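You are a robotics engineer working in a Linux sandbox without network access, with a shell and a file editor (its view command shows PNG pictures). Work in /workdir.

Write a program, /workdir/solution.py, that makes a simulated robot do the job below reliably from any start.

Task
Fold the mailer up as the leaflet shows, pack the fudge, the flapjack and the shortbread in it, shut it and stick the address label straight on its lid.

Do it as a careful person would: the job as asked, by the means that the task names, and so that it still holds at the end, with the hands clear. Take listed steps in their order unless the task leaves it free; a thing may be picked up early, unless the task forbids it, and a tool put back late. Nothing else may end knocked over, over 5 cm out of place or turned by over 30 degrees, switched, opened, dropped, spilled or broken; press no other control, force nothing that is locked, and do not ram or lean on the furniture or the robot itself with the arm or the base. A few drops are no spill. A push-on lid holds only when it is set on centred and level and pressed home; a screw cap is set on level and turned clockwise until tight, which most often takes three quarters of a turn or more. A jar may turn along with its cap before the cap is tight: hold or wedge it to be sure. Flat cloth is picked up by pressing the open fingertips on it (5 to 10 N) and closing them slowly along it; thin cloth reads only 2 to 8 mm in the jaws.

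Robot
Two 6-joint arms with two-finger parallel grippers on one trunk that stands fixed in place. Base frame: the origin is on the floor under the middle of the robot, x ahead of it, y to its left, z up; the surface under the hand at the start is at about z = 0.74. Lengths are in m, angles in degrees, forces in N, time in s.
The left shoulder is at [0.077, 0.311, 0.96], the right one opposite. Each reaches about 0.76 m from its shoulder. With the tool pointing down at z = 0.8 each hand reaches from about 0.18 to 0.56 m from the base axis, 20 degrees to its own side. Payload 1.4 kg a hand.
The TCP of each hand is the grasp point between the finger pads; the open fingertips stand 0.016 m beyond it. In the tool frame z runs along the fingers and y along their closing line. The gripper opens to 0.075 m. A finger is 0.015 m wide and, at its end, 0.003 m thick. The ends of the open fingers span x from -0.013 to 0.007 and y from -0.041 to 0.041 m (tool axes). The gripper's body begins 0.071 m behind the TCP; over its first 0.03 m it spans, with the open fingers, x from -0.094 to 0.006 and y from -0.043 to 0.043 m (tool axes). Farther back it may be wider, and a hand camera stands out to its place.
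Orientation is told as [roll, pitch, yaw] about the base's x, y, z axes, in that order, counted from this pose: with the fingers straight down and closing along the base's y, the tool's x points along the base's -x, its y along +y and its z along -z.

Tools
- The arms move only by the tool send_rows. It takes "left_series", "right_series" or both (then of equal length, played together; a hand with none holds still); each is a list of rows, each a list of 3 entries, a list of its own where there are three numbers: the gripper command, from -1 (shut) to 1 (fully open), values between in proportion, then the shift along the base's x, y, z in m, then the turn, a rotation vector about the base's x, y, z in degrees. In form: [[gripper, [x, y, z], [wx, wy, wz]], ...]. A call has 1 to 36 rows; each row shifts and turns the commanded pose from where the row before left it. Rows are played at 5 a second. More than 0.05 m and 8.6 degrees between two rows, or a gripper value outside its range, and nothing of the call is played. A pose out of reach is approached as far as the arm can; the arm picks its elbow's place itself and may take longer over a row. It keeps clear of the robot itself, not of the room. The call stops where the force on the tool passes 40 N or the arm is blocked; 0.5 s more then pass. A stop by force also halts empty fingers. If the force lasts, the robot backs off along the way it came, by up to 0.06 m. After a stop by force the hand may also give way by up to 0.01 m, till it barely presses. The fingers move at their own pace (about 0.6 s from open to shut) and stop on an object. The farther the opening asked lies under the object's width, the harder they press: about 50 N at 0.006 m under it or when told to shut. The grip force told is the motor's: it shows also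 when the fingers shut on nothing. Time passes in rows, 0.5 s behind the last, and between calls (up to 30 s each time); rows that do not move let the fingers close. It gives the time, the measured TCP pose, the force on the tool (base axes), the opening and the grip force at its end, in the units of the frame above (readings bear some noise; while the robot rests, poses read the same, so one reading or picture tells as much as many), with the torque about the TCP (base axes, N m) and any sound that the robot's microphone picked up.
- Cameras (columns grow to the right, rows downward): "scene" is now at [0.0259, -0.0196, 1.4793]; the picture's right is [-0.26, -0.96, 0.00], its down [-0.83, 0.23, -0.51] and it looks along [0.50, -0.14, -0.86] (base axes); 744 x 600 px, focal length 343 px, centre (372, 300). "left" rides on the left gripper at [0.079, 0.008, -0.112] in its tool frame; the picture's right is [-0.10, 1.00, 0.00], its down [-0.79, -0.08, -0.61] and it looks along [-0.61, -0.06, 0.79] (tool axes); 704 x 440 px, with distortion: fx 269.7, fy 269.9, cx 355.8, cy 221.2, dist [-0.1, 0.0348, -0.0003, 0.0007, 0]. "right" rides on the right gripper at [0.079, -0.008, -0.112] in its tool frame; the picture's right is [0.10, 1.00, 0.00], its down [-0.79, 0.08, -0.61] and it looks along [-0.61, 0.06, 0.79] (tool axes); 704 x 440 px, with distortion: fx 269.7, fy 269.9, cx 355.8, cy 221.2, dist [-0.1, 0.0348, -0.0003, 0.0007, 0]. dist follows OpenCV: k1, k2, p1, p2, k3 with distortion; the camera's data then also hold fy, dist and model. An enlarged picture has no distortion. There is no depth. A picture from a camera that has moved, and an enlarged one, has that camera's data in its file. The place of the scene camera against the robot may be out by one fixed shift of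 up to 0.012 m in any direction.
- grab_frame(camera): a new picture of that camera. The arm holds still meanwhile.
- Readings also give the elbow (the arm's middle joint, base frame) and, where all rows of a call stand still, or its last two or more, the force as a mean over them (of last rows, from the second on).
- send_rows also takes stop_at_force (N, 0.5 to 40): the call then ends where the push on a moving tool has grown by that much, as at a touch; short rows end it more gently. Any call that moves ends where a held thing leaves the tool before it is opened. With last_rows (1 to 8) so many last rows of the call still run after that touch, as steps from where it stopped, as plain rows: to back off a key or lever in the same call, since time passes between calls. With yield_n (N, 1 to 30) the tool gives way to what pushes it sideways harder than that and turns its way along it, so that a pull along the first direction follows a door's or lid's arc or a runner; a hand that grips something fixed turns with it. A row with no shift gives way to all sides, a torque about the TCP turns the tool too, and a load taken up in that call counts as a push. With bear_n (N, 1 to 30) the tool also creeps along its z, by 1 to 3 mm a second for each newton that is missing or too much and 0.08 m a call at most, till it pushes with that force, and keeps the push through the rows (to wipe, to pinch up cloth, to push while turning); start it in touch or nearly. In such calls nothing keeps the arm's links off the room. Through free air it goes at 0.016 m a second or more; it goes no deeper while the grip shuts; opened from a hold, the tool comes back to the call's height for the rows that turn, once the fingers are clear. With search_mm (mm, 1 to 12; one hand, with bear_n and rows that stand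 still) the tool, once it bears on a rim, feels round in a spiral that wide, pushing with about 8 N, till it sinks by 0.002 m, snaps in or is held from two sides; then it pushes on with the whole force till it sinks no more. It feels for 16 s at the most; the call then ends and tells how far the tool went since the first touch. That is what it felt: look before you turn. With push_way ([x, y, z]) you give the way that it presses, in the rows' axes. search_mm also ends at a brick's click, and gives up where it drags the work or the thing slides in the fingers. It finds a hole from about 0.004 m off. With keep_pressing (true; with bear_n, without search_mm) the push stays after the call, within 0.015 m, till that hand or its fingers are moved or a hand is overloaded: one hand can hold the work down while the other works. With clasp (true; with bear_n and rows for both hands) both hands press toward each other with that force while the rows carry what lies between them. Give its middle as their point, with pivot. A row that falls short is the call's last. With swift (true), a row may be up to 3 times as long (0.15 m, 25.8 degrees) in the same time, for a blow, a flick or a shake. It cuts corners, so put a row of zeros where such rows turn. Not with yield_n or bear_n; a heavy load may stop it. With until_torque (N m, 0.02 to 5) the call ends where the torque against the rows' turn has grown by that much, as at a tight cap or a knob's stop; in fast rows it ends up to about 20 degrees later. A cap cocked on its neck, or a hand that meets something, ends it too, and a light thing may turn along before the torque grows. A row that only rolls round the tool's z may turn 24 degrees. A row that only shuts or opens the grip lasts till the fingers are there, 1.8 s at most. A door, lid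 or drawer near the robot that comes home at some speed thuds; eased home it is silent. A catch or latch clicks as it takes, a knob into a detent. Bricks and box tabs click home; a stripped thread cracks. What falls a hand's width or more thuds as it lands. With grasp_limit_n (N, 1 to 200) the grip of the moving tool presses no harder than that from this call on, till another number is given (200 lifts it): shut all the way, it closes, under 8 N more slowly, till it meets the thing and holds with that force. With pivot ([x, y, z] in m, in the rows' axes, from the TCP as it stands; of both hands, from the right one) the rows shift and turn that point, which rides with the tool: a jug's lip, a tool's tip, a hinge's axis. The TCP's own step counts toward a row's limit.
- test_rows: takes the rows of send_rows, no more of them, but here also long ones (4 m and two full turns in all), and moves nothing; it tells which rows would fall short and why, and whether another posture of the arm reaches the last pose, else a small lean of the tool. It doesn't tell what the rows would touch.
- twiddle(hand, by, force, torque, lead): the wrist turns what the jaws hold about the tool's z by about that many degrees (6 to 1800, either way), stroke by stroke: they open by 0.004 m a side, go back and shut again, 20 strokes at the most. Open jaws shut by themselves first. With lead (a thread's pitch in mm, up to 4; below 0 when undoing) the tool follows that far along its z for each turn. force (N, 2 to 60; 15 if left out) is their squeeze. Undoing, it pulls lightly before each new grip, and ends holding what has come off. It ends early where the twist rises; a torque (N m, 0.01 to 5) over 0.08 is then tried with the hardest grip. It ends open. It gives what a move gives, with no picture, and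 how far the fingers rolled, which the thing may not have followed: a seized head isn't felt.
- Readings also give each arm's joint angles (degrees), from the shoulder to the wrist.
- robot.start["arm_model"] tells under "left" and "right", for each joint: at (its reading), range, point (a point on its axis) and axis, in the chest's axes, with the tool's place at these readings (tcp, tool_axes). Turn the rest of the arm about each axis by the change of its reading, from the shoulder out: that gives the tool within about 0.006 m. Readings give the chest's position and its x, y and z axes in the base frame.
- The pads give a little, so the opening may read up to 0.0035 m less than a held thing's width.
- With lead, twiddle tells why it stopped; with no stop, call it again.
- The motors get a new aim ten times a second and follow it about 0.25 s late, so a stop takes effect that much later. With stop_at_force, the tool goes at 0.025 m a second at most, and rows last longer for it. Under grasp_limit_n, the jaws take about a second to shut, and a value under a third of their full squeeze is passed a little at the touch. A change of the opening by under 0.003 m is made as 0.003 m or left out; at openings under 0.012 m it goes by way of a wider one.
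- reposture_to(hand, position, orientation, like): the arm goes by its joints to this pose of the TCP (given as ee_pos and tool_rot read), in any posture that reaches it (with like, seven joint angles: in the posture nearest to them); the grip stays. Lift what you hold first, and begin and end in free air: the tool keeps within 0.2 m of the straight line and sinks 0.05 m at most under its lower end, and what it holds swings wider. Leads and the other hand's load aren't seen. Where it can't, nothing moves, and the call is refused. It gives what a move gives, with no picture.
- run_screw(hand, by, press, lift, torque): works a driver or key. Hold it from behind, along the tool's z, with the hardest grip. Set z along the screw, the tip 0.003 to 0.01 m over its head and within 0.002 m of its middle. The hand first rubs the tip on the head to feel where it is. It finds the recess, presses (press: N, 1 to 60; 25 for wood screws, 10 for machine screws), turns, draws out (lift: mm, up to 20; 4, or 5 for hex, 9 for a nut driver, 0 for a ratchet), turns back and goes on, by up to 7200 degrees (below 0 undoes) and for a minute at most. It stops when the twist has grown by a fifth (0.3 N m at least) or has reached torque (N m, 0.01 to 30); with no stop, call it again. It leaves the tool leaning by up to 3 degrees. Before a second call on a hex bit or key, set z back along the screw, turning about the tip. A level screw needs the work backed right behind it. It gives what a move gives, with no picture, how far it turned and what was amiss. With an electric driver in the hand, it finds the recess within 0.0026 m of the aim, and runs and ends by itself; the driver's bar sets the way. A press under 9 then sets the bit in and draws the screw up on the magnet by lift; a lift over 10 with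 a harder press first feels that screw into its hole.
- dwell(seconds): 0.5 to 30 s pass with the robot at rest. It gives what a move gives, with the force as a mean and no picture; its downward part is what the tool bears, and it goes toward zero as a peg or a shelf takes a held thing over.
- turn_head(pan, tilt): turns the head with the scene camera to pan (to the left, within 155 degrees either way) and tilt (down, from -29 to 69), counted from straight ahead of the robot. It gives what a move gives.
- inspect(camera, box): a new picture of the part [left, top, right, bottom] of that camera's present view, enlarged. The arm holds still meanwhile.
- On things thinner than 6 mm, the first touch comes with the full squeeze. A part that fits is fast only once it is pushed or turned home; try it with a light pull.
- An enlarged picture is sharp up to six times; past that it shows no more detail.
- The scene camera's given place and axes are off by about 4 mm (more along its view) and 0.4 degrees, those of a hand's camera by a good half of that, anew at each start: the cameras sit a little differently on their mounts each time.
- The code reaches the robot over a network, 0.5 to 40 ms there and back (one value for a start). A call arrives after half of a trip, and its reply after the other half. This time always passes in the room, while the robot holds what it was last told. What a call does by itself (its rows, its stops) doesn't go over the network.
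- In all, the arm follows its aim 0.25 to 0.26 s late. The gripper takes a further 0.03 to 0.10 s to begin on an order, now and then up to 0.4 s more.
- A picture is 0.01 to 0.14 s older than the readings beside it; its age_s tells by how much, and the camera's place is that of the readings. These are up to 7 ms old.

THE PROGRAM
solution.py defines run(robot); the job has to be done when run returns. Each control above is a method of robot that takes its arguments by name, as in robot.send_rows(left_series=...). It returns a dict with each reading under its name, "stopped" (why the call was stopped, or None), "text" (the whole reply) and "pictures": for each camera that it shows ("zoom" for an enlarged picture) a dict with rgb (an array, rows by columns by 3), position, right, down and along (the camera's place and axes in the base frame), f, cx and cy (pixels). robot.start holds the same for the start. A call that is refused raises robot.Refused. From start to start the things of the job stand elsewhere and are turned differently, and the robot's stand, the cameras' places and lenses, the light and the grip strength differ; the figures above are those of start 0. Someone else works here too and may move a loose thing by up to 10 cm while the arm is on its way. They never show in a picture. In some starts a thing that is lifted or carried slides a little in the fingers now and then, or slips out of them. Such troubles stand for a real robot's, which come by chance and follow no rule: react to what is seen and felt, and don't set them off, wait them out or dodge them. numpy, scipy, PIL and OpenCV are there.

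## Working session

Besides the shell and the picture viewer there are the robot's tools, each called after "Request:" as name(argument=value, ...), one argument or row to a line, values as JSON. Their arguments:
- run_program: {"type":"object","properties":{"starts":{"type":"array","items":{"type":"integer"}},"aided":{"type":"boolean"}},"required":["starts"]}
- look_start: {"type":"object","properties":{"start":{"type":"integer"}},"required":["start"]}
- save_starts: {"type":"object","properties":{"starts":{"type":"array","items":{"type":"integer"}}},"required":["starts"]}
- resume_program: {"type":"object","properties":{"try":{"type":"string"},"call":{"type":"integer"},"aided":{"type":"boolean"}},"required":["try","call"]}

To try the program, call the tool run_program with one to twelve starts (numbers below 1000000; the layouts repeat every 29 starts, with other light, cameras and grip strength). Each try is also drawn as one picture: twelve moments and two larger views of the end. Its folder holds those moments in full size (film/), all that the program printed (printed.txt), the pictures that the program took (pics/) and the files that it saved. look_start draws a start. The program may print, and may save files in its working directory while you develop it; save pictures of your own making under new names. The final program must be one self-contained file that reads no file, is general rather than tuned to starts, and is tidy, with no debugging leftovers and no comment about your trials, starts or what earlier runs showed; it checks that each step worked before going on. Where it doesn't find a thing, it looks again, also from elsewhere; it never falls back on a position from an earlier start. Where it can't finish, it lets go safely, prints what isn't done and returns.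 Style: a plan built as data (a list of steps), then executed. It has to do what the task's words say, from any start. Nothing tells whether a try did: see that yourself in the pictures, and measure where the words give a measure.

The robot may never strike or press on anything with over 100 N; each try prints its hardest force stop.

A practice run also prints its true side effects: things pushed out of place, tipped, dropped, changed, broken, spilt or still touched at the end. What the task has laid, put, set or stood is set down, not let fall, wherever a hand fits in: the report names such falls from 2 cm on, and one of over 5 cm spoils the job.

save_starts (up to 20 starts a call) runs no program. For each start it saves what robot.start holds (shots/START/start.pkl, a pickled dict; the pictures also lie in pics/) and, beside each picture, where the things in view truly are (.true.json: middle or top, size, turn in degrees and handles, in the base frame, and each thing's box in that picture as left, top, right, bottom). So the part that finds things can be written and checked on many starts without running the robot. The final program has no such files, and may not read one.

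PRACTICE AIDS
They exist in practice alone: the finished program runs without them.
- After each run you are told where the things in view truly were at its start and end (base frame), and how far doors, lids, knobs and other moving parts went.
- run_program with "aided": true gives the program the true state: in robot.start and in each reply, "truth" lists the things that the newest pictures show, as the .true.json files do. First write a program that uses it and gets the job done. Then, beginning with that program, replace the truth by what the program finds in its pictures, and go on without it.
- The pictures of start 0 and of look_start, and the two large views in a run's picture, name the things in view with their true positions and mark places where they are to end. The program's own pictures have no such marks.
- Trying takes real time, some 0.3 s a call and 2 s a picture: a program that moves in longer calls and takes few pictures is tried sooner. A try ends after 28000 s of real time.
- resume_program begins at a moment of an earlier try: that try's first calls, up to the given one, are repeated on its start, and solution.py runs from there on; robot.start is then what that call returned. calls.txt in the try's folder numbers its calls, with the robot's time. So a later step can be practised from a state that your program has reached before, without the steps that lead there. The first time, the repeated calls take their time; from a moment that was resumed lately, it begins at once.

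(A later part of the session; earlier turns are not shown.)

Request:
run_program(
  starts=[2,4,7,8],
  aided=true,
)

```text
start 2: the program ran to its end; ended at 730 s after 442 calls; force stops 1, the hardest at 40 N; side effects: none; picture: runs/082_start2/film.png
truly, at the start (base frame, m): mailer middle [0.441, -0.147, 0.741], turned -88.0 degrees; fudge middle [0.406, 0.218, 0.756], turned -101.0 degrees; mailer inside top [0.445, -0.147, 0.743], turned -88.0 degrees; flapjack middle [0.493, 0.206, 0.756], turned -98.0 degrees; shortbread middle [0.579, 0.194, 0.756], turned -95.0 degrees; address label middle [0.461, -0.51, 0.815], turned -57.0 degrees; mailer front wall middle [0.346, -0.15, 0.741], turned to 0.0 degrees (shut 90.0, open 0.0); mailer right front ear middle [0.351, -0.273, 0.741], turned to -0.0 degrees (shut 90.0, open 0.0); mailer right outer wall middle [0.446, -0.28, 0.741], turned to 0.0 degrees (shut 90.0, open 0.0); mailer right wall top middle [0.447, -0.318, 0.741], turned to 0.0 degrees (shut 90.0, open 0.0); mailer left front ear middle [0.342, -0.028, 0.741], turned to -0.0 degrees (shut 90.0, open 0.0); mailer right inner wall middle [0.449, -0.355, 0.741], turned to 0.0 degrees (shut 90.0, open 0.0); orange t-shirt middle [0.42, 0.411, 0.751], its own corners (two of the hem, then the upper outer ends) [[0.54, 0.435, 0.753], [0.538, 0.37, 0.749], [0.452, 0.341, 0.749], [0.453, 0.484, 0.751]], the middle of its top edge [0.546, 0.414, 0.748], 27% lying open; mailer back wall middle [0.537, -0.144, 0.741], turned to -0.0 degrees (shut 90.0, open 0.0); mailer right back ear middle [0.54, -0.266, 0.741], turned to 0.0 degrees (shut 90.0, open 0.0); mailer left outer wall middle [0.437, -0.014, 0.741], turned to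 0.0 degrees (shut 90.0, open 0.0)
truly, at the end (base frame, m): mailer middle [0.441, -0.027, 0.741], turned -91.0 degrees; mailer inside top [0.445, -0.027, 0.743], turned -91.0 degrees; shortbread middle [0.445, -0.027, 0.751], turned -1.0 degrees; address label middle [0.439, -0.047, 0.81], turned -92.0 degrees; orange t-shirt middle [0.42, 0.411, 0.751], its own corners (two of the hem, then the upper outer ends) [[0.54, 0.435, 0.753], [0.538, 0.37, 0.749], [0.452, 0.341, 0.749], [0.453, 0.484, 0.751]], the middle of its top edge [0.546, 0.414, 0.748], 27% lying open; label feeder middle [0.493, -0.49, 0.777], turned -57.0 degrees; mailer right wall top middle [0.439, -0.122, 0.811], turned to 82.1 degrees (shut 90.0, open 0.0); mailer right front ear middle [0.405, -0.121, 0.775], turned to 89.6 degrees (shut 90.0, open 0.0); mailer right outer wall middle [0.439, -0.125, 0.776], turned to 89.7 degrees (shut 90.0, open 0.0); mailer right inner wall middle [0.439, -0.118, 0.777], turned to 98.1 degrees (shut 90.0, open 0.0); mailer right lid wing middle [0.44, -0.114, 0.782], turned to 88.2 degrees (shut 90.0, open 0.0); home bakes board middle [0.493, 0.206, 0.744], turned -98.0 degrees; mailer left wall top middle [0.442, 0.069, 0.811], turned to 81.8 degrees (shut 90.0, open 0.0); mailer left front ear middle [0.407, 0.069, 0.775], turned to 89.6 degrees (shut 90.0, open 0.0); mailer left outer wall middle [0.442, 0.072, 0.776], turned to 89.7 degrees (shut 90.0, open 0.0); mailer left inner wall middle [0.442, 0.065, 0.777], turned to 97.5 degrees (shut 90.0, open 0.0)
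truly, parts that move: mailer front wall turns from 90 (shut) to 0 (open) degrees: 0 at the start, -38.8 to 92.4 on the way, 89.3 at the end; mailer right front ear turns from 90 (shut) to 0 (open) degrees: -0 at the start, -0 to 146.8 on the way, 89.6 at the end; mailer right outer wall turns from 90 (shut) to 0 (open) degrees: 0 at the start, -2.5 to 90.4 on the way, 89.7 at the end; mailer right wall top turns from 90 (shut) to 0 (open) degrees: 0 at the start, -0.1 to 99.6 on the way, 82.1 at the end; mailer left front ear turns from 90 (shut) to 0 (open) degrees: -0 at the start, -0 to 144.5 on the way, 89.6 at the end; mailer right inner wall turns from 90 (shut) to 0 (open) degrees: 0 at the start, -0.3 to 109.8 on the way, 98.1 at the end; mailer back wall turns from 90 (shut) to 0 (open) degrees: -0 at the start, -0.4 to 151.2 on the way, 91.1 at the end; mailer right back ear turns from 90 (shut) to 0 (open) degrees: 0 at the start, -21.3 to 140.4 on the way, 89.6 at the end
Trying to raise the front wall: the arm was stopped: stopped in row 4 (right hand): the force on the tool passed its limit at 40 N (the readings are from after the stop); the commanded pose is now the measured one.
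Trying to pack the fudge: the fudge is not firmly in the jaws.
The label lies 1.0 degrees off straight.

start 4: the program ran to its end; ended at 683 s after 402 calls; force stops 0; side effects: none; picture: runs/082_start4/film.png
truly, at the start (base frame, m): mailer middle [0.44, -0.002, 0.741], turned -61.0 degrees; fudge middle [0.502, 0.286, 0.756], turned -84.0 degrees; mailer inside top [0.443, 0.0, 0.743], turned -61.0 degrees; flapjack middle [0.588, 0.3, 0.756], turned -81.0 degrees; shortbread middle [0.674, 0.313, 0.756], turned -78.0 degrees; address label middle [0.478, -0.372, 0.815], turned -72.0 degrees; mailer left inner wall middle [0.338, 0.18, 0.741], turned to 0.0 degrees (shut 90.0, open 0.0); mailer left wall top middle [0.356, 0.148, 0.741], turned to 0.0 degrees (shut 90.0, open 0.0); mailer left back ear middle [0.463, 0.151, 0.741], turned to 0.0 degrees (shut 90.0, open 0.0); mailer left outer wall middle [0.375, 0.114, 0.741], turned to 0.0 degrees (shut 90.0, open 0.0); mailer left lid wing middle [0.551, 0.19, 0.741], turned to 0.0 degrees (shut 90.0, open 0.0); label feeder middle [0.514, -0.36, 0.777], turned -72.0 degrees; home bakes board middle [0.588, 0.3, 0.744], turned -81.0 degrees; mailer left front ear middle [0.297, 0.059, 0.741], turned to -0.0 degrees (shut 90.0, open 0.0); orange t-shirt middle [0.42, 0.511, 0.751], its own corners (two of the hem, then the upper outer ends) [[0.54, 0.535, 0.753], [0.538, 0.47, 0.749], [0.452, 0.441, 0.749], [0.453, 0.584, 0.751]], the middle of its top edge [0.545, 0.514, 0.748], 27% lying open; mailer back wall middle [0.524, 0.045, 0.741], turned to -0.0 degrees (shut 90.0, open 0.0)
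truly, at the end (base frame, m): mailer middle [0.454, -0.025, 0.741], turned -85.0 degrees; shortbread middle [0.457, -0.028, 0.751], turned 4.0 degrees; address label middle [0.478, -0.372, 0.815], turned -72.0 degrees; orange t-shirt middle [0.42, 0.511, 0.751], its own corners (two of the hem, then the upper outer ends) [[0.54, 0.535, 0.753], [0.538, 0.47, 0.749], [0.452, 0.441, 0.749], [0.453, 0.584, 0.751]], the middle of its top edge [0.545, 0.514, 0.748], 27% lying open; label feeder middle [0.514, -0.36, 0.777], turned -72.0 degrees; mailer right wall top middle [0.462, -0.12, 0.811], turned to 81.8 degrees (shut 90.0, open 0.0); mailer right lid wing middle [0.456, -0.113, 0.805], turned to 88.8 degrees (shut 90.0, open 0.0); mailer right outer wall middle [0.462, -0.124, 0.776], turned to 89.7 degrees (shut 90.0, open 0.0); mailer right inner wall middle [0.462, -0.117, 0.777], turned to 97.5 degrees (shut 90.0, open 0.0); mailer left wall top middle [0.446, 0.069, 0.811], turned to 79.4 degrees (shut 90.0, open 0.0); mailer tuck flap middle [0.376, -0.032, 0.829], turned to 54.2 degrees (shut 90.0, open 0.0); mailer left lid wing middle [0.441, 0.061, 0.805], turned to 88.8 degrees (shut 90.0, open 0.0); home bakes board middle [0.588, 0.3, 0.744], turned -81.0 degrees; mailer left outer wall middle [0.446, 0.073, 0.776], turned to 89.7 degrees (shut 90.0, open 0.0); mailer left inner wall middle [0.446, 0.066, 0.778], turned to 99.9 degrees (shut 90.0, open 0.0); mailer front wall middle [0.393, -0.031, 0.776], turned to 91.1 degrees (shut 90.0, open 0.0)
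truly, parts that move: mailer left inner wall turns from 90 (shut) to 0 (open) degrees: 0 at the start, 0 to 109.5 on the way, 99.9 at the end; mailer left wall top turns from 90 (shut) to 0 (open) degrees: 0 at the start, 0 to 79.8 on the way, 79.4 at the end; mailer left back ear turns from 90 (shut) to 0 (open) degrees: 0 at the start, -49.8 to 137.1 on the way, 89.6 at the end; mailer left outer wall turns from 90 (shut) to 0 (open) degrees: 0 at the start, -1.6 to 90.2 on the way, 89.7 at the end; mailer left lid wing turns from 90 (shut) to 0 (open) degrees: 0 at the start, 0 to 89.1 on the way, 88.8 at the end; mailer left front ear turns from 90 (shut) to 0 (open) degrees: -0 at the start, -0 to 144.6 on the way, 89.6 at the end; mailer back wall turns from 90 (shut) to 0 (open) degrees: -0 at the start, -0.1 to 151.4 on the way, 91.1 at the end; mailer right front ear turns from 90 (shut) to 0 (open) degrees: -0 at the start, -0 to 146.2 on the way, 89.6 at the end
Trying to tuck in the flap and shut the lid: the lid has not stayed shut.
Trying to tuck in the flap and shut the lid: the lid has not stayed shut.
Trying to tuck in the flap and shut the lid: the lid has not stayed shut.

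start 7: the program ran to its end; ended at 319 s after 154 calls; force stops 0; side effects: none; picture: runs/082_start7/film.png
truly, at the start (base frame, m): mailer middle [0.361, -0.134, 0.741], turned -96.0 degrees; fudge middle [0.312, 0.199, 0.756], turned -107.0 degrees; mailer inside top [0.365, -0.134, 0.743], turned -96.0 degrees; flapjack middle [0.396, 0.178, 0.756], turned -104.0 degrees; shortbread middle [0.481, 0.157, 0.756], turned -101.0 degrees; address label middle [0.389, -0.547, 0.815], turned -72.0 degrees; mailer left front ear middle [0.28, -0.002, 0.741], turned to -0.0 degrees (shut 90.0, open 0.0); mailer right outer wall middle [0.347, -0.266, 0.741], turned to 0.0 degrees (shut 90.0, open 0.0); mailer front wall middle [0.266, -0.124, 0.741], turned to 0.0 degrees (shut 90.0, open 0.0); mailer right front ear middle [0.254, -0.246, 0.741], turned to -0.0 degrees (shut 90.0, open 0.0); mailer left wall top middle [0.379, 0.036, 0.741], turned to 0.0 degrees (shut 90.0, open 0.0); mailer right wall top middle [0.343, -0.304, 0.741], turned to 0.0 degrees (shut 90.0, open 0.0); mailer left outer wall middle [0.375, -0.002, 0.741], turned to 0.0 degrees (shut 90.0, open 0.0); mailer left inner wall middle [0.383, 0.073, 0.741], turned to 0.0 degrees (shut 90.0, open 0.0); mailer back wall middle [0.457, -0.144, 0.741], turned to -0.0 degrees (shut 90.0, open 0.0); mailer right back ear middle [0.442, -0.266, 0.741], turned to 0.0 degrees (shut 90.0, open 0.0)
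truly, at the end (base frame, m): mailer middle [0.385, -0.141, 0.741], turned -89.0 degrees; fudge middle [0.312, 0.199, 0.756], turned -107.0 degrees; mailer inside top [0.389, -0.141, 0.743], turned -89.0 degrees; flapjack middle [0.396, 0.178, 0.756], turned -104.0 degrees; shortbread middle [0.481, 0.157, 0.756], turned -101.0 degrees; address label middle [0.389, -0.547, 0.815], turned -72.0 degrees; orange t-shirt middle [0.32, 0.411, 0.751], its own corners (two of the hem, then the upper outer ends) [[0.44, 0.435, 0.753], [0.438, 0.37, 0.749], [0.352, 0.341, 0.749], [0.353, 0.484, 0.751]], the middle of its top edge [0.446, 0.414, 0.748], 27% lying open; mailer right front ear middle [0.303, -0.265, 0.766], turned to 0.4 degrees (shut 90.0, open 0.0); mailer right lid wing middle [0.473, -0.253, 0.868], turned to 0.2 degrees (shut 90.0, open 0.0); mailer right inner wall middle [0.387, -0.349, 0.742], turned to 0.1 degrees (shut 90.0, open 0.0); mailer right wall top middle [0.387, -0.312, 0.742], turned to 0.2 degrees (shut 90.0, open 0.0); mailer right outer wall middle [0.386, -0.274, 0.742], turned to 0.0 degrees (shut 90.0, open 0.0); mailer right back ear middle [0.46, -0.262, 0.773], turned to -13.1 degrees (shut 90.0, open 0.0); label feeder middle [0.425, -0.536, 0.777], turned -72.0 degrees; mailer front wall middle [0.3, -0.142, 0.767], turned to 48.4 degrees (shut 90.0, open 0.0); mailer tuck flap middle [0.49, -0.14, 0.957], turned to 0.0 degrees (shut 90.0, open 0.0)
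truly, parts that move: mailer left front ear turns from 90 (shut) to 0 (open) degrees: -0 at the start, -0 to -0 on the way, 0 at the end; mailer right outer wall turns from 90 (shut) to 0 (open) degrees: 0 at the start, -2.1 to 0.5 on the way, 0 at the end; mailer front wall turns from 90 (shut) to 0 (open) degrees: 0 at the start, -37.4 to 97 on the way, 48.4 at the end; mailer right front ear turns from 90 (shut) to 0 (open) degrees: -0 at the start, -0 to 0.4 on the way, 0.4 at the end; mailer left wall top turns from 90 (shut) to 0 (open) degrees: 0 at the start, 0 to 0.3 on the way, 0.2 at the end; mailer right wall top turns from 90 (shut) to 0 (open) degrees: 0 at the start, -0.1 to 0.3 on the way, 0.2 at the end; mailer left outer wall turns from 90 (shut) to 0 (open) degrees: 0 at the start, -1.8 to 1.2 on the way, 0.5 at the end; mailer left inner wall turns from 90 (shut) to 0 (open) degrees: 0 at the start, -0.1 to 0 on the way, -0.1 at the end
Trying to crease the back wall: the arm was stopped: stopped in row 5 (left hand): the arm was blocked; the commanded pose is now the measured one.
Trying to crease the back wall: the back ear is not firmly in the jaws.
Trying to crease the back wall: the back ear is not firmly in the jaws.

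start 8: the program ran to its end; ended at 729 s after 431 calls; force stops 0; side effects: none; picture: runs/082_start8/film.png
truly, at the start (base frame, m): mailer middle [0.342, -0.012, 0.741], turned -87.0 degrees; fudge middle [0.237, 0.314, 0.756], turned -86.0 degrees; mailer inside top [0.346, -0.012, 0.743], turned -87.0 degrees; flapjack middle [0.323, 0.325, 0.756], turned -83.0 degrees; shortbread middle [0.409, 0.336, 0.756], turned -80.0 degrees; address label middle [0.349, -0.407, 0.815], turned -64.0 degrees; mailer right outer wall middle [0.35, -0.145, 0.741], turned to 0.0 degrees (shut 90.0, open 0.0); mailer right front ear middle [0.255, -0.14, 0.741], turned to -0.0 degrees (shut 90.0, open 0.0); mailer front wall middle [0.247, -0.018, 0.741], turned to 0.0 degrees (shut 90.0, open 0.0); mailer right wall top middle [0.353, -0.183, 0.741], turned to 0.0 degrees (shut 90.0, open 0.0); mailer left inner wall middle [0.33, 0.195, 0.741], turned to 0.0 degrees (shut 90.0, open 0.0); mailer left wall top middle [0.332, 0.158, 0.741], turned to 0.0 degrees (shut 90.0, open 0.0); mailer right back ear middle [0.444, -0.129, 0.741], turned to 0.0 degrees (shut 90.0, open 0.0); mailer left outer wall middle [0.335, 0.12, 0.741], turned to 0.0 degrees (shut 90.0, open 0.0); mailer right inner wall middle [0.355, -0.22, 0.741], turned to 0.0 degrees (shut 90.0, open 0.0); mailer back wall middle [0.438, -0.007, 0.741], turned to -0.0 degrees (shut 90.0, open 0.0)
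truly, at the end (base frame, m): shortbread middle [0.448, -0.027, 0.751], turned 2.0 degrees; address label middle [0.446, -0.047, 0.837], turned -91.0 degrees; label feeder middle [0.383, -0.391, 0.777], turned -64.0 degrees; home bakes board middle [0.323, 0.325, 0.744], turned -83.0 degrees; orange t-shirt middle [0.32, 0.511, 0.751], its own corners (two of the hem, then the upper outer ends) [[0.44, 0.535, 0.753], [0.438, 0.47, 0.749], [0.352, 0.441, 0.749], [0.353, 0.584, 0.751]], the middle of its top edge [0.445, 0.514, 0.748], 27% lying open; mailer right wall top middle [0.452, -0.121, 0.811], turned to 81.1 degrees (shut 90.0, open 0.0); mailer right lid wing middle [0.446, -0.114, 0.807], turned to 88.7 degrees (shut 90.0, open 0.0); mailer right outer wall middle [0.452, -0.125, 0.776], turned to 89.7 degrees (shut 90.0, open 0.0); mailer right inner wall middle [0.452, -0.117, 0.778], turned to 98.3 degrees (shut 90.0, open 0.0); mailer left wall top middle [0.447, 0.069, 0.811], turned to 83.8 degrees (shut 90.0, open 0.0); mailer left lid wing middle [0.442, 0.061, 0.807], turned to 88.7 degrees (shut 90.0, open 0.0); mailer right back ear middle [0.485, -0.12, 0.774], turned to 89.6 degrees (shut 90.0, open 0.0); mailer tuck flap middle [0.373, -0.028, 0.833], turned to 57.8 degrees (shut 90.0, open 0.0); mailer left outer wall middle [0.447, 0.072, 0.776], turned to 89.6 degrees (shut 90.0, open 0.0); mailer left inner wall middle [0.447, 0.065, 0.777], turned to 95.6 degrees (shut 90.0, open 0.0); mailer front wall middle [0.388, -0.027, 0.776], turned to 90.5 degrees (shut 90.0, open 0.0)
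truly, parts that move: mailer right outer wall turns from 90 (shut) to 0 (open) degrees: 0 at the start, -2.3 to 90.3 on the way, 89.7 at the end; mailer right front ear turns from 90 (shut) to 0 (open) degrees: -0 at the start, -0 to 145.8 on the way, 89.6 at the end; mailer front wall turns from 90 (shut) to 0 (open) degrees: 0 at the start, -39.9 to 97.3 on the way, 90.5 at the end; mailer right wall top turns from 90 (shut) to 0 (open) degrees: 0 at the start, 0 to 99.4 on the way, 81.1 at the end; mailer left inner wall turns from 90 (shut) to 0 (open) degrees: 0 at the start, 0 to 103.5 on the way, 95.6 at the end; mailer left wall top turns from 90 (shut) to 0 (open) degrees: 0 at the start, -0.1 to 95.2 on the way, 83.8 at the end; mailer right back ear turns from 90 (shut) to 0 (open) degrees: 0 at the start, -22.7 to 146.9 on the way, 89.6 at the end; mailer left outer wall turns from 90 (shut) to 0 (open) degrees: 0 at the start, -1.6 to 90.3 on the way, 89.6 at the end
Trying to stick the label on: the label is not on the lid.
Trying to stick the label on: the label is not to be seen.
Trying to stick the label on: the label is not to be seen.
```

```bash
cd /workdir && cat sm lk lq lf lp; ./sm 082_start4 | tail -12; ./sm 082_start8 | tail -12; ./sm 082_start7 | tail -8
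```

```text
#!/usr/bin/env python3
"""sm [RUN..]: one line for each step of these runs (default: the newest)"""
import sys,glob,re,os
ds=sorted(glob.glob('/workdir/runs/*'))
ds=[d for d in ds if any(os.path.basename(d).startswith(a) for a in sys.argv[1:])] or ds[-1:]
for d in ds:
    print('#',os.path.basename(d))
    for l in open(d+'/log.txt'):
        if re.match(r'==|!!|GAVE|EXC',l) or 'STOP' in l or 'out of reach' in l or 'thud' in l:
            l=re.sub(r'(fear[LR]|bear[LR]|outer[LR]|top[LR]|inner[LR]|wing[LR]|front|back)=(8[6-9]|9[0-4]) ?','',l.strip()); l=re.sub(r'back~\d*|saved |at call |\[0\.8\d*, 0\.8\d*\]','',l)
            k=re.match(r'== (\d+)',l)
            if k and int(k.group(1))<18: l=re.sub(r'LAB\([^)]*\) ?','',l)
            if k and int(k.group(1)) not in(13,14,18): l=re.sub(r'(fud|fla|sho)\([^)]*\) ?','',l) if int(k.group(1)) not in (10,11,12) else l
            print(' ',l[:230])
#!/bin/bash
# lk RUN regex-to-keep
W=${W:-230} /workdir/lf $1 | grep -E "$2"
#!/bin/bash
# lq [run] [regex to drop]: compact log
d=/workdir/runs/$1; [ -d $d ] || d=$(ls -d /workdir/runs/$1* | tail -1); echo $d
sed -E 's/LAB\([^)]*\)\[[^]]*\] ?//; s/(fear[LR]|bear[LR]|outer[LR]|top[LR]|inner[LR])=(87|88|89|90|91|92|93) ?//g; s/stops so far[^N]*N //; s/\[ +/[/g; s/  +/ /g; s/\. / /g; s/\.\]/]/g; s/ t0\)/)/' $d/log.txt | grep -v -E "settle|zoom|SOUND|${2:-zzz}" | cut -c1-${W:-190}
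#!/bin/bash
W=${W:-260} /workdir/lq $1 "$2" | sed -E 's/(fud|fla|sho)\([^)]*\) ?//g; s/(wing[LR]|front|back)[=~](8[6-9]|9[0-2]) ?//g; s/ w0.0\/(39|40)//g'
#!/bin/bash
d=$(ls -d /workdir/runs/$1* | tail -1)
sed -E 's/(fear|bear|outer|top|inner|wing)[LR]=-?[0-9]+ ?//g; s/(front|back|lid|flap)[=~]-?[0-9]+ ?//g; s/LAB\([^)]*\)\[[^]]*\] ?//; s/stops so far[^N]*N //; s/\[ +/[/g; s/  +/ /g; s/ t0\)/)/g; s/\]\[[^]]*\] F/] F/' $d/log.txt | grep -v -E 'settle|fit|zoom' | grep -E "${2:-.}" | cut -c1-${W:-170}
  == 11 183 343s M(377 10 0|-90 t0) topL=79 topR=81 innerL=100 
  == 12 207 373s M(377 10 0|-90 t0) fud(35 2 10|1 t0) topL=79 innerL=100 
  == 13 230 402s M(377 10 0|-90 t0) fud(35 2 10|1 t0) fla(-36 3 10|-1 t0) topL=79 innerL=100 
  == 14 236 414s M(378 10 0|-90 t0) fud(54 1 10|0 t0) fla(-56 4 10|-1 t0) topL=79 innerL=100 
  == 15 267 458s M(378 10 0|-90 t0) topL=79 innerL=100 
  == 16 276 473s M(441 -17 0|-89 t0) topR=81 innerR=99 topL=79 
  == 17 287 499s M(445 -18 0|-90 t0) topR=81 innerR=99 topL=79 
  == 18 312 543s M(447 -25 0|-88 t0) fud(54 1 10|-1 t0) fla(-54 2 10|1 t0) sho(3 3 10|-1 t0) LAB(478 -372 815|-72 t0) topL=78 flap=51 topR=81 innerL=101 lid=35 
  !! step 19 tuck in the flap and shut the lid [('tuck_flap', 1496)] Trouble('the lid has not stayed shut')
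  !! step 19 tuck in the flap and shut the lid [('tuck_flap', 1496)] Trouble('the lid has not stayed shut')
  !! step 19 tuck in the flap and shut the lid [('tuck_flap', 1496)] Trouble('the lid has not stayed shut')
  GAVE UP at 19
  == 12 229 405s M(375 31 0|-90 t0) fud(35 3 10|0 t0) topL=84 innerL=96 
  == 13 250 431s M(375 31 0|-90 t0) fud(35 3 10|0 t0) fla(-34 0 10|0 t0) topL=84 innerL=96 
  == 14 258 444s M(375 31 0|-90 t0) fud(52 3 10|-2 t0) fla(-55 0 10|3 t0) topL=84 innerL=96 
  == 15 282 473s M(375 31 0|-90 t0) topL=84 innerL=96 
  == 16 291 488s M(442 -20 0|-90 t0) topR=81 innerR=99 topL=84
  == 17 302 514s M(447 -19 0|-90 t0) topR=81 innerR=99 topL=84
  == 18 327 558s M(449 -22 0|-89 t0) fud(53 1 10|-3 t0) fla(-54 -3 10|4 t0) sho(-0 -1 10|0 t0) LAB(349 -407 815|-64 t0) topL=84 flap=52 topR=81 innerL=96 lid=32
  == 19 356 605s M(443 -26 0|-91 t0) LAB(349 -407 815|-64 t0) topR=81 innerR=98 topL=84
  !! step 20 stick the label on [('stick_label', 1578)] Trouble('the label is not on the lid')
  !! step 20 stick the label on [('stick_label', 1557), ('peel_label', 1510), ('locate_label', 908), ('search', 822)] Trouble('the label is not to be seen')
  !! step 20 stick the label on [('stick_label', 1557), ('peel_label', 1510), ('locate_label', 908), ('search', 822)] Trouble('the label is not to be seen')
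  GAVE UP at 20
  == 02 74 105s M(371 -151 1|-90 t0) 
  == 03 86 141s M(373 -148 1|-89 t0) back=64
  97   STOP stopped in row 2 (left hand): the arm was blocked; the commanded pose
  98   STOP stopped in row 5 (left hand): the arm was blocked; the commanded pose
  !! step 4 crease the back wall [('set_back', 1119), ('insist', 703), ('move', 1690), ('move', 658)] Trouble('the arm was stopped: stopped in row 5 (left hand): the arm was blocked; the commanded pose is now the measured one')
  !! step 4 crease the back wall [('set_back', 1114), ('check_card', 712)] Trouble('the back ear is not firmly in the jaws')
  !! step 4 crease the back wall [('set_back', 1114), ('check_card', 712)] Trouble('the back ear is not firmly in the jaws')
  GAVE UP at 4
```

```bash
cd /workdir && ./lf 082_start4 | awk '/== saved 18/{f=1} f' | head -40; echo; ./lf 082_start8 | awk '/== saved 18/{f=1} f' | head -62
```

```text
== saved 18 at call 312 543s M(447 -25 0|-88) topL=78 flap=51 topR=81 innerL=101 lid=35 
 fit (445.0 -23.9|-87.8) lid=37 flap=47 q0.76 
314 546s pin_mailer:1451 l [-0.2 -1.6 0 ][-0.3 -0.2 -0.5] F[-2 -3 2] w0.0/44 M(447 -25 0|-88) topL=78 innerL=101 lid=35 flap=51 
316 548s pin_mailer:1453 l [-1 1.4 0.3][0.1 0.2 -0 ] F[0 2 15] w0.0/44 M(447 -25 0|-88) topL=78 innerL=101 lid=35 flap=51 
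317 550s tuck_flap:1476 r [-0.5 1.1 -0.1][0.2 0.2 0.4] F[-5 10 4] w60.1/0 M(447 -25 0|-88) topL=78 flap=51 innerL=101 lid=34 
321 554s tuck_flap:1478 r [0.6 0 1.3][-0 0 -0.3] F[-6 13 2] w60.1/0 M(447 -26 0|-88) topL=78 flap=51 innerL=101 lid=34 
322 556s tuck_flap:1480 r [0.1 -0.4 1.1][0.1 0.2 -0 ] F[6 -9 -2] w60.1/1 M(447 -26 0|-88) topL=78 flap=68 innerL=101 lid=40 topR=81 
323 558s tuck_flap:1480 r [1.3 -2 0.9][-0.5 0.2 -0.4] F[-3 5 3] w60.2/0 M(447 -26 0|-88) topL=78 flap=79 innerL=101 lid=48 topR=81 
324 559s tuck_flap:1480 r [1.8 -1.7 2.7][-0.3 -0 -0.5] F[-1 0 2] w60.3/2 M(447 -26 0|-88) topL=78 flap=92 innerL=101 lid=50 topR=81
325 560s tuck_flap:1480 r [1.7 -4.3 5.5][-0.3 -0.2 -0.4] F[4 -8 1] w60.3/1 M(447 -26 0|-88) topL=78 flap=98 lid=50 innerL=101 topR=81 
326 562s tuck_flap:1480 r [2.2 -4.6 6.9][-0.4 -0.2 -0.5] F[0 -3 4] w60.3/1 M(447 -26 0|-88) topL=78 flap=104 lid=50 innerL=101 topR=81 
327 562s insist:701 r [2.1 -1.5 6.4][0.3 -0.3 -0.6] F[-1 -5 2] w60.3/1 M(447 -26 0|-88) topL=78 flap=109 lid=50 innerL=101 topR=81 
328 564s tuck_flap:1484 r [4 2.5 2.6][0.7 -0.4 -0.7] F[-1 0 4] w60.2/1 M(447 -26 0|-88) topL=78 flap=115 lid=52 innerL=101 topR=81 
329 565s tuck_flap:1484 r [4 3.9 4.1][0.9 -0.1 -0.7] F[0 0 2] w60.2/2 M(447 -26 0|-88) topL=78 flap=117 lid=54 innerL=101 topR=81
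330 566s tuck_flap:1484 r [2.2 3.5 4.2][1.2 0.2 -0.6] F[-1 2 5] w60.3/1 M(447 -26 0|-88) topL=78 flap=117 lid=57 innerL=101 topR=81
331 567s insist:701 r [3.6 4.4 3.2][1.4 0.2 -0.8] F[0 -2 4] w60.4/2 M(447 -26 0|-88) topL=78 flap=117 lid=58 innerL=101 topR=81
332 568s insist:701 r [3.5 4.4 3.2][1.4 0.1 -0.8] F[0 -1 5] w60.4/2 M(447 -26 0|-88) topL=78 flap=117 lid=58 innerL=101 topR=81
333 569s tuck_flap:1487 r [3 3.9 6.8][2.2 0.1 -0.6] F[1 -1 3] w68.4/3 M(447 -26 0|-88) topL=78 flap=108 lid=58 innerL=101 topR=81
334 570s tuck_flap:1487 r [3 5.6 7.5][2.3 -0.1 -0.7] F[0 -2 5] w75.0/2 M(447 -26 0|-88) topL=78 flap=96 lid=61 innerL=101 topR=81
335 571s tuck_flap:1487 r [3.6 1.6 -2 ][1.4 -0.6 -0.7] F[-1 -1 4] w74.9/0 M(447 -26 0|-88) topL=78 lid=79 innerL=101 flap=68 topR=81
336 573s unpin_mailer:1460 l [0.4 -1.2 -7.1][-0.9 0.7 0.3] F[2 5 -3] w0.0/45 M(447 -26 0|-88) lid=79 flap=68 topR=81 innerR=98 
337 574s tuck_flap:1489 r [3.8 1.9 3.1][1.5 -0.7 -0.6] F[1 -3 9] w74.8/0 M(447 -26 0|-88) lid=85 flap=59 topR=81 innerR=98 
338 wait 10 M(447 -26 0|-88) lid=86 flap=58 topR=81 innerR=98 
339 587s tuck_flap:1492 r [4.1 -1 -1.6][0.1 -0.9 -0.5] F[1 0 -3] w74.8/0 M(447 -26 0|-88) flap=58 lid=69 topR=81 topL=78 innerR=98 
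 fit (441.5 -25.1|-88.4) lid=86 flap=88 q0.47 flap~3.7
 fit (443.0 -24.9|-87.8) lid=79 flap=74 q0.60 flap~1.6
 fit (442.9 -24.3|-87.8) lid=71 flap=50 q0.66 flap~3.4
!! step 19 tuck in the flap and shut the lid [('tuck_flap', 1496)] Trouble('the lid has not stayed shut')
 fit (442.8 -24.4|-87.9) lid=71 flap=50 q0.67 
 fit (442.9 -24.5|-87.9) lid=71 flap=50 q0.67 flap~4.8
346 595s pin_mailer:1451 l [-0.8 -2.1 2.6][-0.1 -0.1 -0.4] F[-1 0 3] w0.0/44 M(447 -26 0|-88) topL=78 innerL=101 lid=69 flap=58 
348 597s pin_mailer:1453 l [-4.6 1.7 -0.4][0.1 0.5 0.2] F[-3 -7 14] w0.0/45 M(447 -26 0|-88) topL=78 innerL=101 lid=69 flap=58 
349 600s tuck_flap:1476 r [2.3 -0 2 ][0.1 -0.4 -0.5] F[-1 1 2] w60.5/0 M(447 -26 0|-88) topL=78 flap=58 innerL=101 lid=69 topR=81
351 602s tuck_flap:1478 r [0.3 -1.6 1.5][-0 0.1 0 ] F[0 0 2] w60.5/0 M(447 -26 0|-88) topL=78 flap=58 innerL=101 lid=69 topR=81
352 604s tuck_flap:1480 r [3.9 -6.9 -6.2][-0.7 -0.9 0.2] F[1 -3 0] w60.5/0 M(447 -26 0|-88) topL=78 flap=58 innerL=101 lid=69 topR=81
353 605s tuck_flap:1480 r [4.6 2.1 -5.4][0.9 -1.1 -0.1] F[1 -3 0] w60.5/0 M(447 -26 0|-88) topL=78 innerL=101 lid=68 flap=58 topR=81 
354 607s tuck_flap:1480 r [4 2.4 -4.5][0.1 -0.6 -0.1] F[-1 0 1] w60.6/0 M(447 -26 0|-88) topL=78 innerL=101 lid=71 flap=58 topR=81 
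355 608s tuck_flap:1480 r [4.4 -3.4 -1.5][-0.8 -0.7 -0.1] F[-1 -2 3] w60.7/1 M(447 -26 0|-88) topL=78 innerL=101 lid=73 flap=58 topR=81
356 609s tuck_flap:1480 r [4.4 -7.6 -0 ][-1.7 -0.7 -0 ] F[-1 -2 3] w60.7/2 M(447 -26 0|-88) topL=78 innerL=101 lid=74 flap=58 topR=81
357 610s insist:701 r [4.8 -6.4 0.2][-1.4 -0.8 -0.1] F[1 -5 2] w60.8/2 M(447 -26 0|-88) topL=78 innerL=101 lid=75 flap=58 topR=81

== saved 18 at call 327 558s M(449 -22 0|-89) topL=84 flap=52 topR=81 innerL=96 lid=32
 fit (449.2 -18.2|-88.4) lid=36 flap=47 q0.78 
329 561s pin_mailer:1451 l [1.5 -0.4 2.9][0.5 0.2 0.1] F[-2 -9 2] M(449 -22 0|-89) topL=84 innerL=96 lid=32 flap=52 
333 566s pin_mailer:1453 l [-2.9 1.5 0.3][0.3 0.3 0.2] F[1 1 14] M(449 -22 0|-89) topL=84 innerL=96 lid=32 flap=52
334 567s tuck_flap:1476 r [1.4 -2 -0.2][0.3 -0.1 0.2] F[-7 14 4] w60.2/0 M(449 -22 0|-89) topL=84 flap=52 innerL=96 lid=32 
337 570s tuck_flap:1478 r [0.3 -0.2 -2.4][-0.4 -0.5 -0.1] F[-1 5 3] w60.2/0 M(449 -22 0|-89) topL=84 flap=55 innerL=96 lid=31 
338 572s tuck_flap:1480 r [0.3 0.5 -1.1][-0.7 -0.4 0 ] F[0 1 2] w60.2/0 M(449 -22 0|-89) topL=84 flap=72 innerL=96 lid=40 topR=81
339 574s tuck_flap:1480 r [1.4 -3.2 -1.9][-1.3 -0.3 -0.2] F[-2 2 3] w60.2/1 M(449 -22 0|-89) topL=84 flap=80 innerL=96 lid=49 
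340 576s tuck_flap:1480 r [2 -2.1 2.7][-1.1 -0.3 -0.4] F[-1 -1 4] w59.9/1 M(449 -22 0|-89) topL=84 flap=91 innerL=96 lid=53 topR=81
341 577s tuck_flap:1480 r [2.2 -5.8 2.4][-1.6 -0.4 -0.3] F[0 -3 3] w60.2/1 M(449 -22 0|-89) topL=84 flap=98 lid=55 innerL=96 
342 578s tuck_flap:1480 r [2.3 -6.1 3.2][-1.6 -0.5 -0.5] F[-1 -2 3] w60.2/1 M(449 -22 0|-89) topL=84 flap=105 lid=55 innerL=96 topR=81
343 579s insist:701 r [2.3 -3.4 2.4][-1 -0.7 -0.4] F[0 -6 3] w60.2/2 M(449 -22 0|-89) topL=84 flap=111 lid=56 innerL=96 topR=81
344 580s insist:701 r [2.5 1 2.2][0.1 -0.8 -0.7] F[-1 -4 3] w60.2/2 M(450 -22 0|-89) topL=84 flap=117 lid=56 innerL=96 topR=81
345 581s tuck_flap:1484 r [5.1 4.1 -3.4][-0.4 -1.1 -0.9] F[-1 0 2] w59.9/1 M(450 -22 0|-89) topL=84 flap=120 lid=56 innerL=96 topR=81
346 582s tuck_flap:1484 r [5.3 7.8 -1.1][0.8 -1.1 -1 ] F[-1 2 3] w59.9/1 M(450 -22 0|-89) topL=84 flap=123 lid=56 innerL=96 topR=81
347 584s tuck_flap:1484 r [4.7 9.8 0.6][1.3 -0.9 -1.3] F[-2 1 3] w59.9/2 M(450 -22 0|-89) topL=84 flap=124 lid=57 innerL=96 
348 585s tuck_flap:1487 r [3.1 8.6 5.1][2 -0.7 -1 ] F[0 0 5] w68.6/3 M(450 -22 0|-89) topL=84 flap=115 lid=56 innerL=96 
349 586s tuck_flap:1487 r [3.1 10.2 6.9][2.4 -0.8 -1.1] F[2 -2 5] w75.0/0 M(450 -22 0|-89) topL=84 flap=106 lid=58 innerL=96 
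350 587s tuck_flap:1487 r [2.3 13 12.5][3.2 -0.8 -1.3] F[0 0 12] w75.0/0 M(450 -22 0|-89) topL=84 flap=103 lid=59 innerL=96 
351 589s unpin_mailer:1460 l [-2.4 -3.6 -7.9][-1 0.4 0.4] F[2 9 -2] M(450 -22 0|-89) flap=103 lid=59 topR=81 innerR=98 
352 590s tuck_flap:1489 r [2.7 15.4 23.8][4.3 -0.8 -1.3] F[2 -3 18] w75.0/0 M(450 -22 0|-89) lid=59 flap=103 topR=81 innerR=98 
353 wait 10 M(450 -22 0|-89) lid=59 flap=102 topR=81 innerR=98 
354 602s tuck_flap:1492 r [4 0.2 -5.6][-0.1 -1.4 -0.3] F[1 -1 -2] w75.0/0 M(447 -22 0|-89) flap=70 lid=44 topR=81 topL=84 innerR=98 
 fit (442.1 -22.7|-89.8) lid=92 flap=88 q0.65 flap~4.0
 fit (440.1 -22.8|-90.5) lid=88 flap=84 q0.65 
 fit (439.6 -22.8|-90.2) lid=68 flap=49 q0.54 flap~3.8
== saved 19 at call 356 605s M(443 -26 0|-91) topR=81 innerR=98 topL=84
 fit (442.2 -22.5|-89.7) lid=91 flap=88 q0.65 
 find_label None
359 607s stand_aside:734 r [-5.4 -2.6 -1.8][-0.5 -0 -0.5] F[-2 -1 -2] M(443 -26 0|-91) topL=84 innerL=96 flap=70
 find_label (array([353.8, -403.2, 815 ]), 26, 1.2)
 find_label (array([354.1, -403.2, 815 ]), 26, 1.4)
362 612s peel_label:1515 r [-2.5 -4.3 0 ][0.2 0.6 0.3] F[-1 0 1] w37.0/0 M(443 -26 0|-91) topR=81 topL=84 
 find_label (array([354.3, -403.6, 815 ]), 28, 2.8)
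364 613s peel_label:1523 r [-1.8 -4.4 -0.5][0.3 0.8 -0.1] F[-2 -1 3] w37.0/0 M(443 -26 0|-91) topR=81 topL=84 innerR=98 
368 617s peel_label:1525 r [-2 -0.2 0.3][-0.5 -0 0.1] F[2 1 -2] w37.0/0 M(443 -26 0|-91) topR=81 innerR=98 topL=84 
370 619s peel_label:1527 r [0.6 2.1 -2.4][-0.3 -0.2 -0 ] F[0 0 -1] w37.0/0 M(443 -26 0|-91) topR=81 innerR=98 topL=84 
371 621s peel_label:1528 r [-1.1 7.5 5.9][0.9 0.6 -0.5] F[-2 0 1] w0.3/51 M(443 -26 0|-91) topR=81 innerR=98 topL=84 
372 624s peel_label:1529 r [-1.8 0.6 1.2][0.6 0.6 -0.2] F[0 0 -1] w0.3/51 M(443 -26 0|-91) topR=81 innerR=98 topL=84 
373 625s peel_label:1530 r [-3 -1.2 0.8][0.6 0.6 -0.1] F[0 1 -3] w0.3/51 M(443 -26 0|-91) topR=81 innerR=98 topL=84 
 fit (441.5 -23.1|-90.4) lid=92 flap=88 q0.67 
375 629s stick_label:1565 r [-10 5.7 20.3][3.6 3.2 -0.5] F[1 1 3] w0.3/51 M(443 -26 0|-91) flap=70 lid=48 topR=81 topL=84 innerR=98 
 in jaws [-0.9 -0.3]
377 630s stick_label:1567 r [-11.1 7.9 25.7][4.6 3.9 -0.7] F[2 -5 8] w0.3/51 M(444 -25 0|-90) flap=70 lid=49 topR=81 topL=84 innerR=98 
381 635s stick_label:1569 r [-0.3 3.1 8.3][1.6 1.3 -0 ] F[3 -1 4] w0.3/51 M(450 -26 0|-89) lid=84 flap=66 topR=81 innerR=98 topL=84
382 639s stick_label:1570 l [1.2 0.7 6 ][0.5 -0.4 0.2] F[2 5 2] M(451 -26 0|-89) lid=84 flap=65 topR=81 innerR=98 topL=84 innerL=96
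383 640s stick_label:1571 l [1.4 5.6 10.8][1.5 -0.9 0.5] F[0 1 7] M(450 -26 0|-89) lid=84 flap=64 topR=81 innerR=98 topL=84 innerL=96
384 641s stick_label:1572 r [0.9 3.3 5.7][1.5 1.1 -0.6] F[0 0 -1] w20.2/0 M(450 -26 0|-89) lid=85 flap=58 topR=81 topL=84 innerR=98 innerL=96
385 644s stick_label:1573 r [5.2 -0.7 -6.8][-0.5 -1.1 -0.2] F[0 0 0] w20.2/0 M(450 -26 0|-89) lid=86 flap=58 topR=81 topL=84 innerR=98 innerL=96 
386 645s stick_label:1574 r [8.5 -6.1 -15.3][-1.7 -1.7 -0.7] F[-3 4 -5] w20.2/0 l [1.1 5.8 9.2][1.4 -0.8 0.5] F[0 0 6] M(450 -26 0|-89) lid=86 topR=81 topL=84 f
387 646s stick_label:1575 l [0.8 -2.4 -4 ][-0.6 -0.3 0.1] F[-2 -3 -4] M(449 -26 0|-89) lid=68 flap=58 topL=84 topR=81 innerL=96 innerR=98 
 fit (445.7 -22.8|-88.3) lid=91 flap=88 q0.51 
 fit (446.1 -22.8|-88.6) lid=91 flap=88 q0.51 
 fit (446.0 -22.8|-88.6) lid=91 flap=88 q0.51 
 fit (446.1 -22.7|-88.6) lid=91 flap=88 q0.51 
 fit (446.1 -22.7|-88.6) lid=91 flap=88 q0.51 
 find_label None
!! step 20 stick the label on [('stick_label', 1578)] Trouble('the label is not on the lid')
 fit (446.0 -22.7|-88.1) lid=91 flap=88 q0.51 
 fit (446.1 -22.8|-88.5) lid=91 flap=88 q0.51 
 fit (446.1 -22.7|-88.5) lid=91 flap=88 q0.51 
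 fit (446.0 -22.8|-88.5) lid=91 flap=88 q0.51 
```

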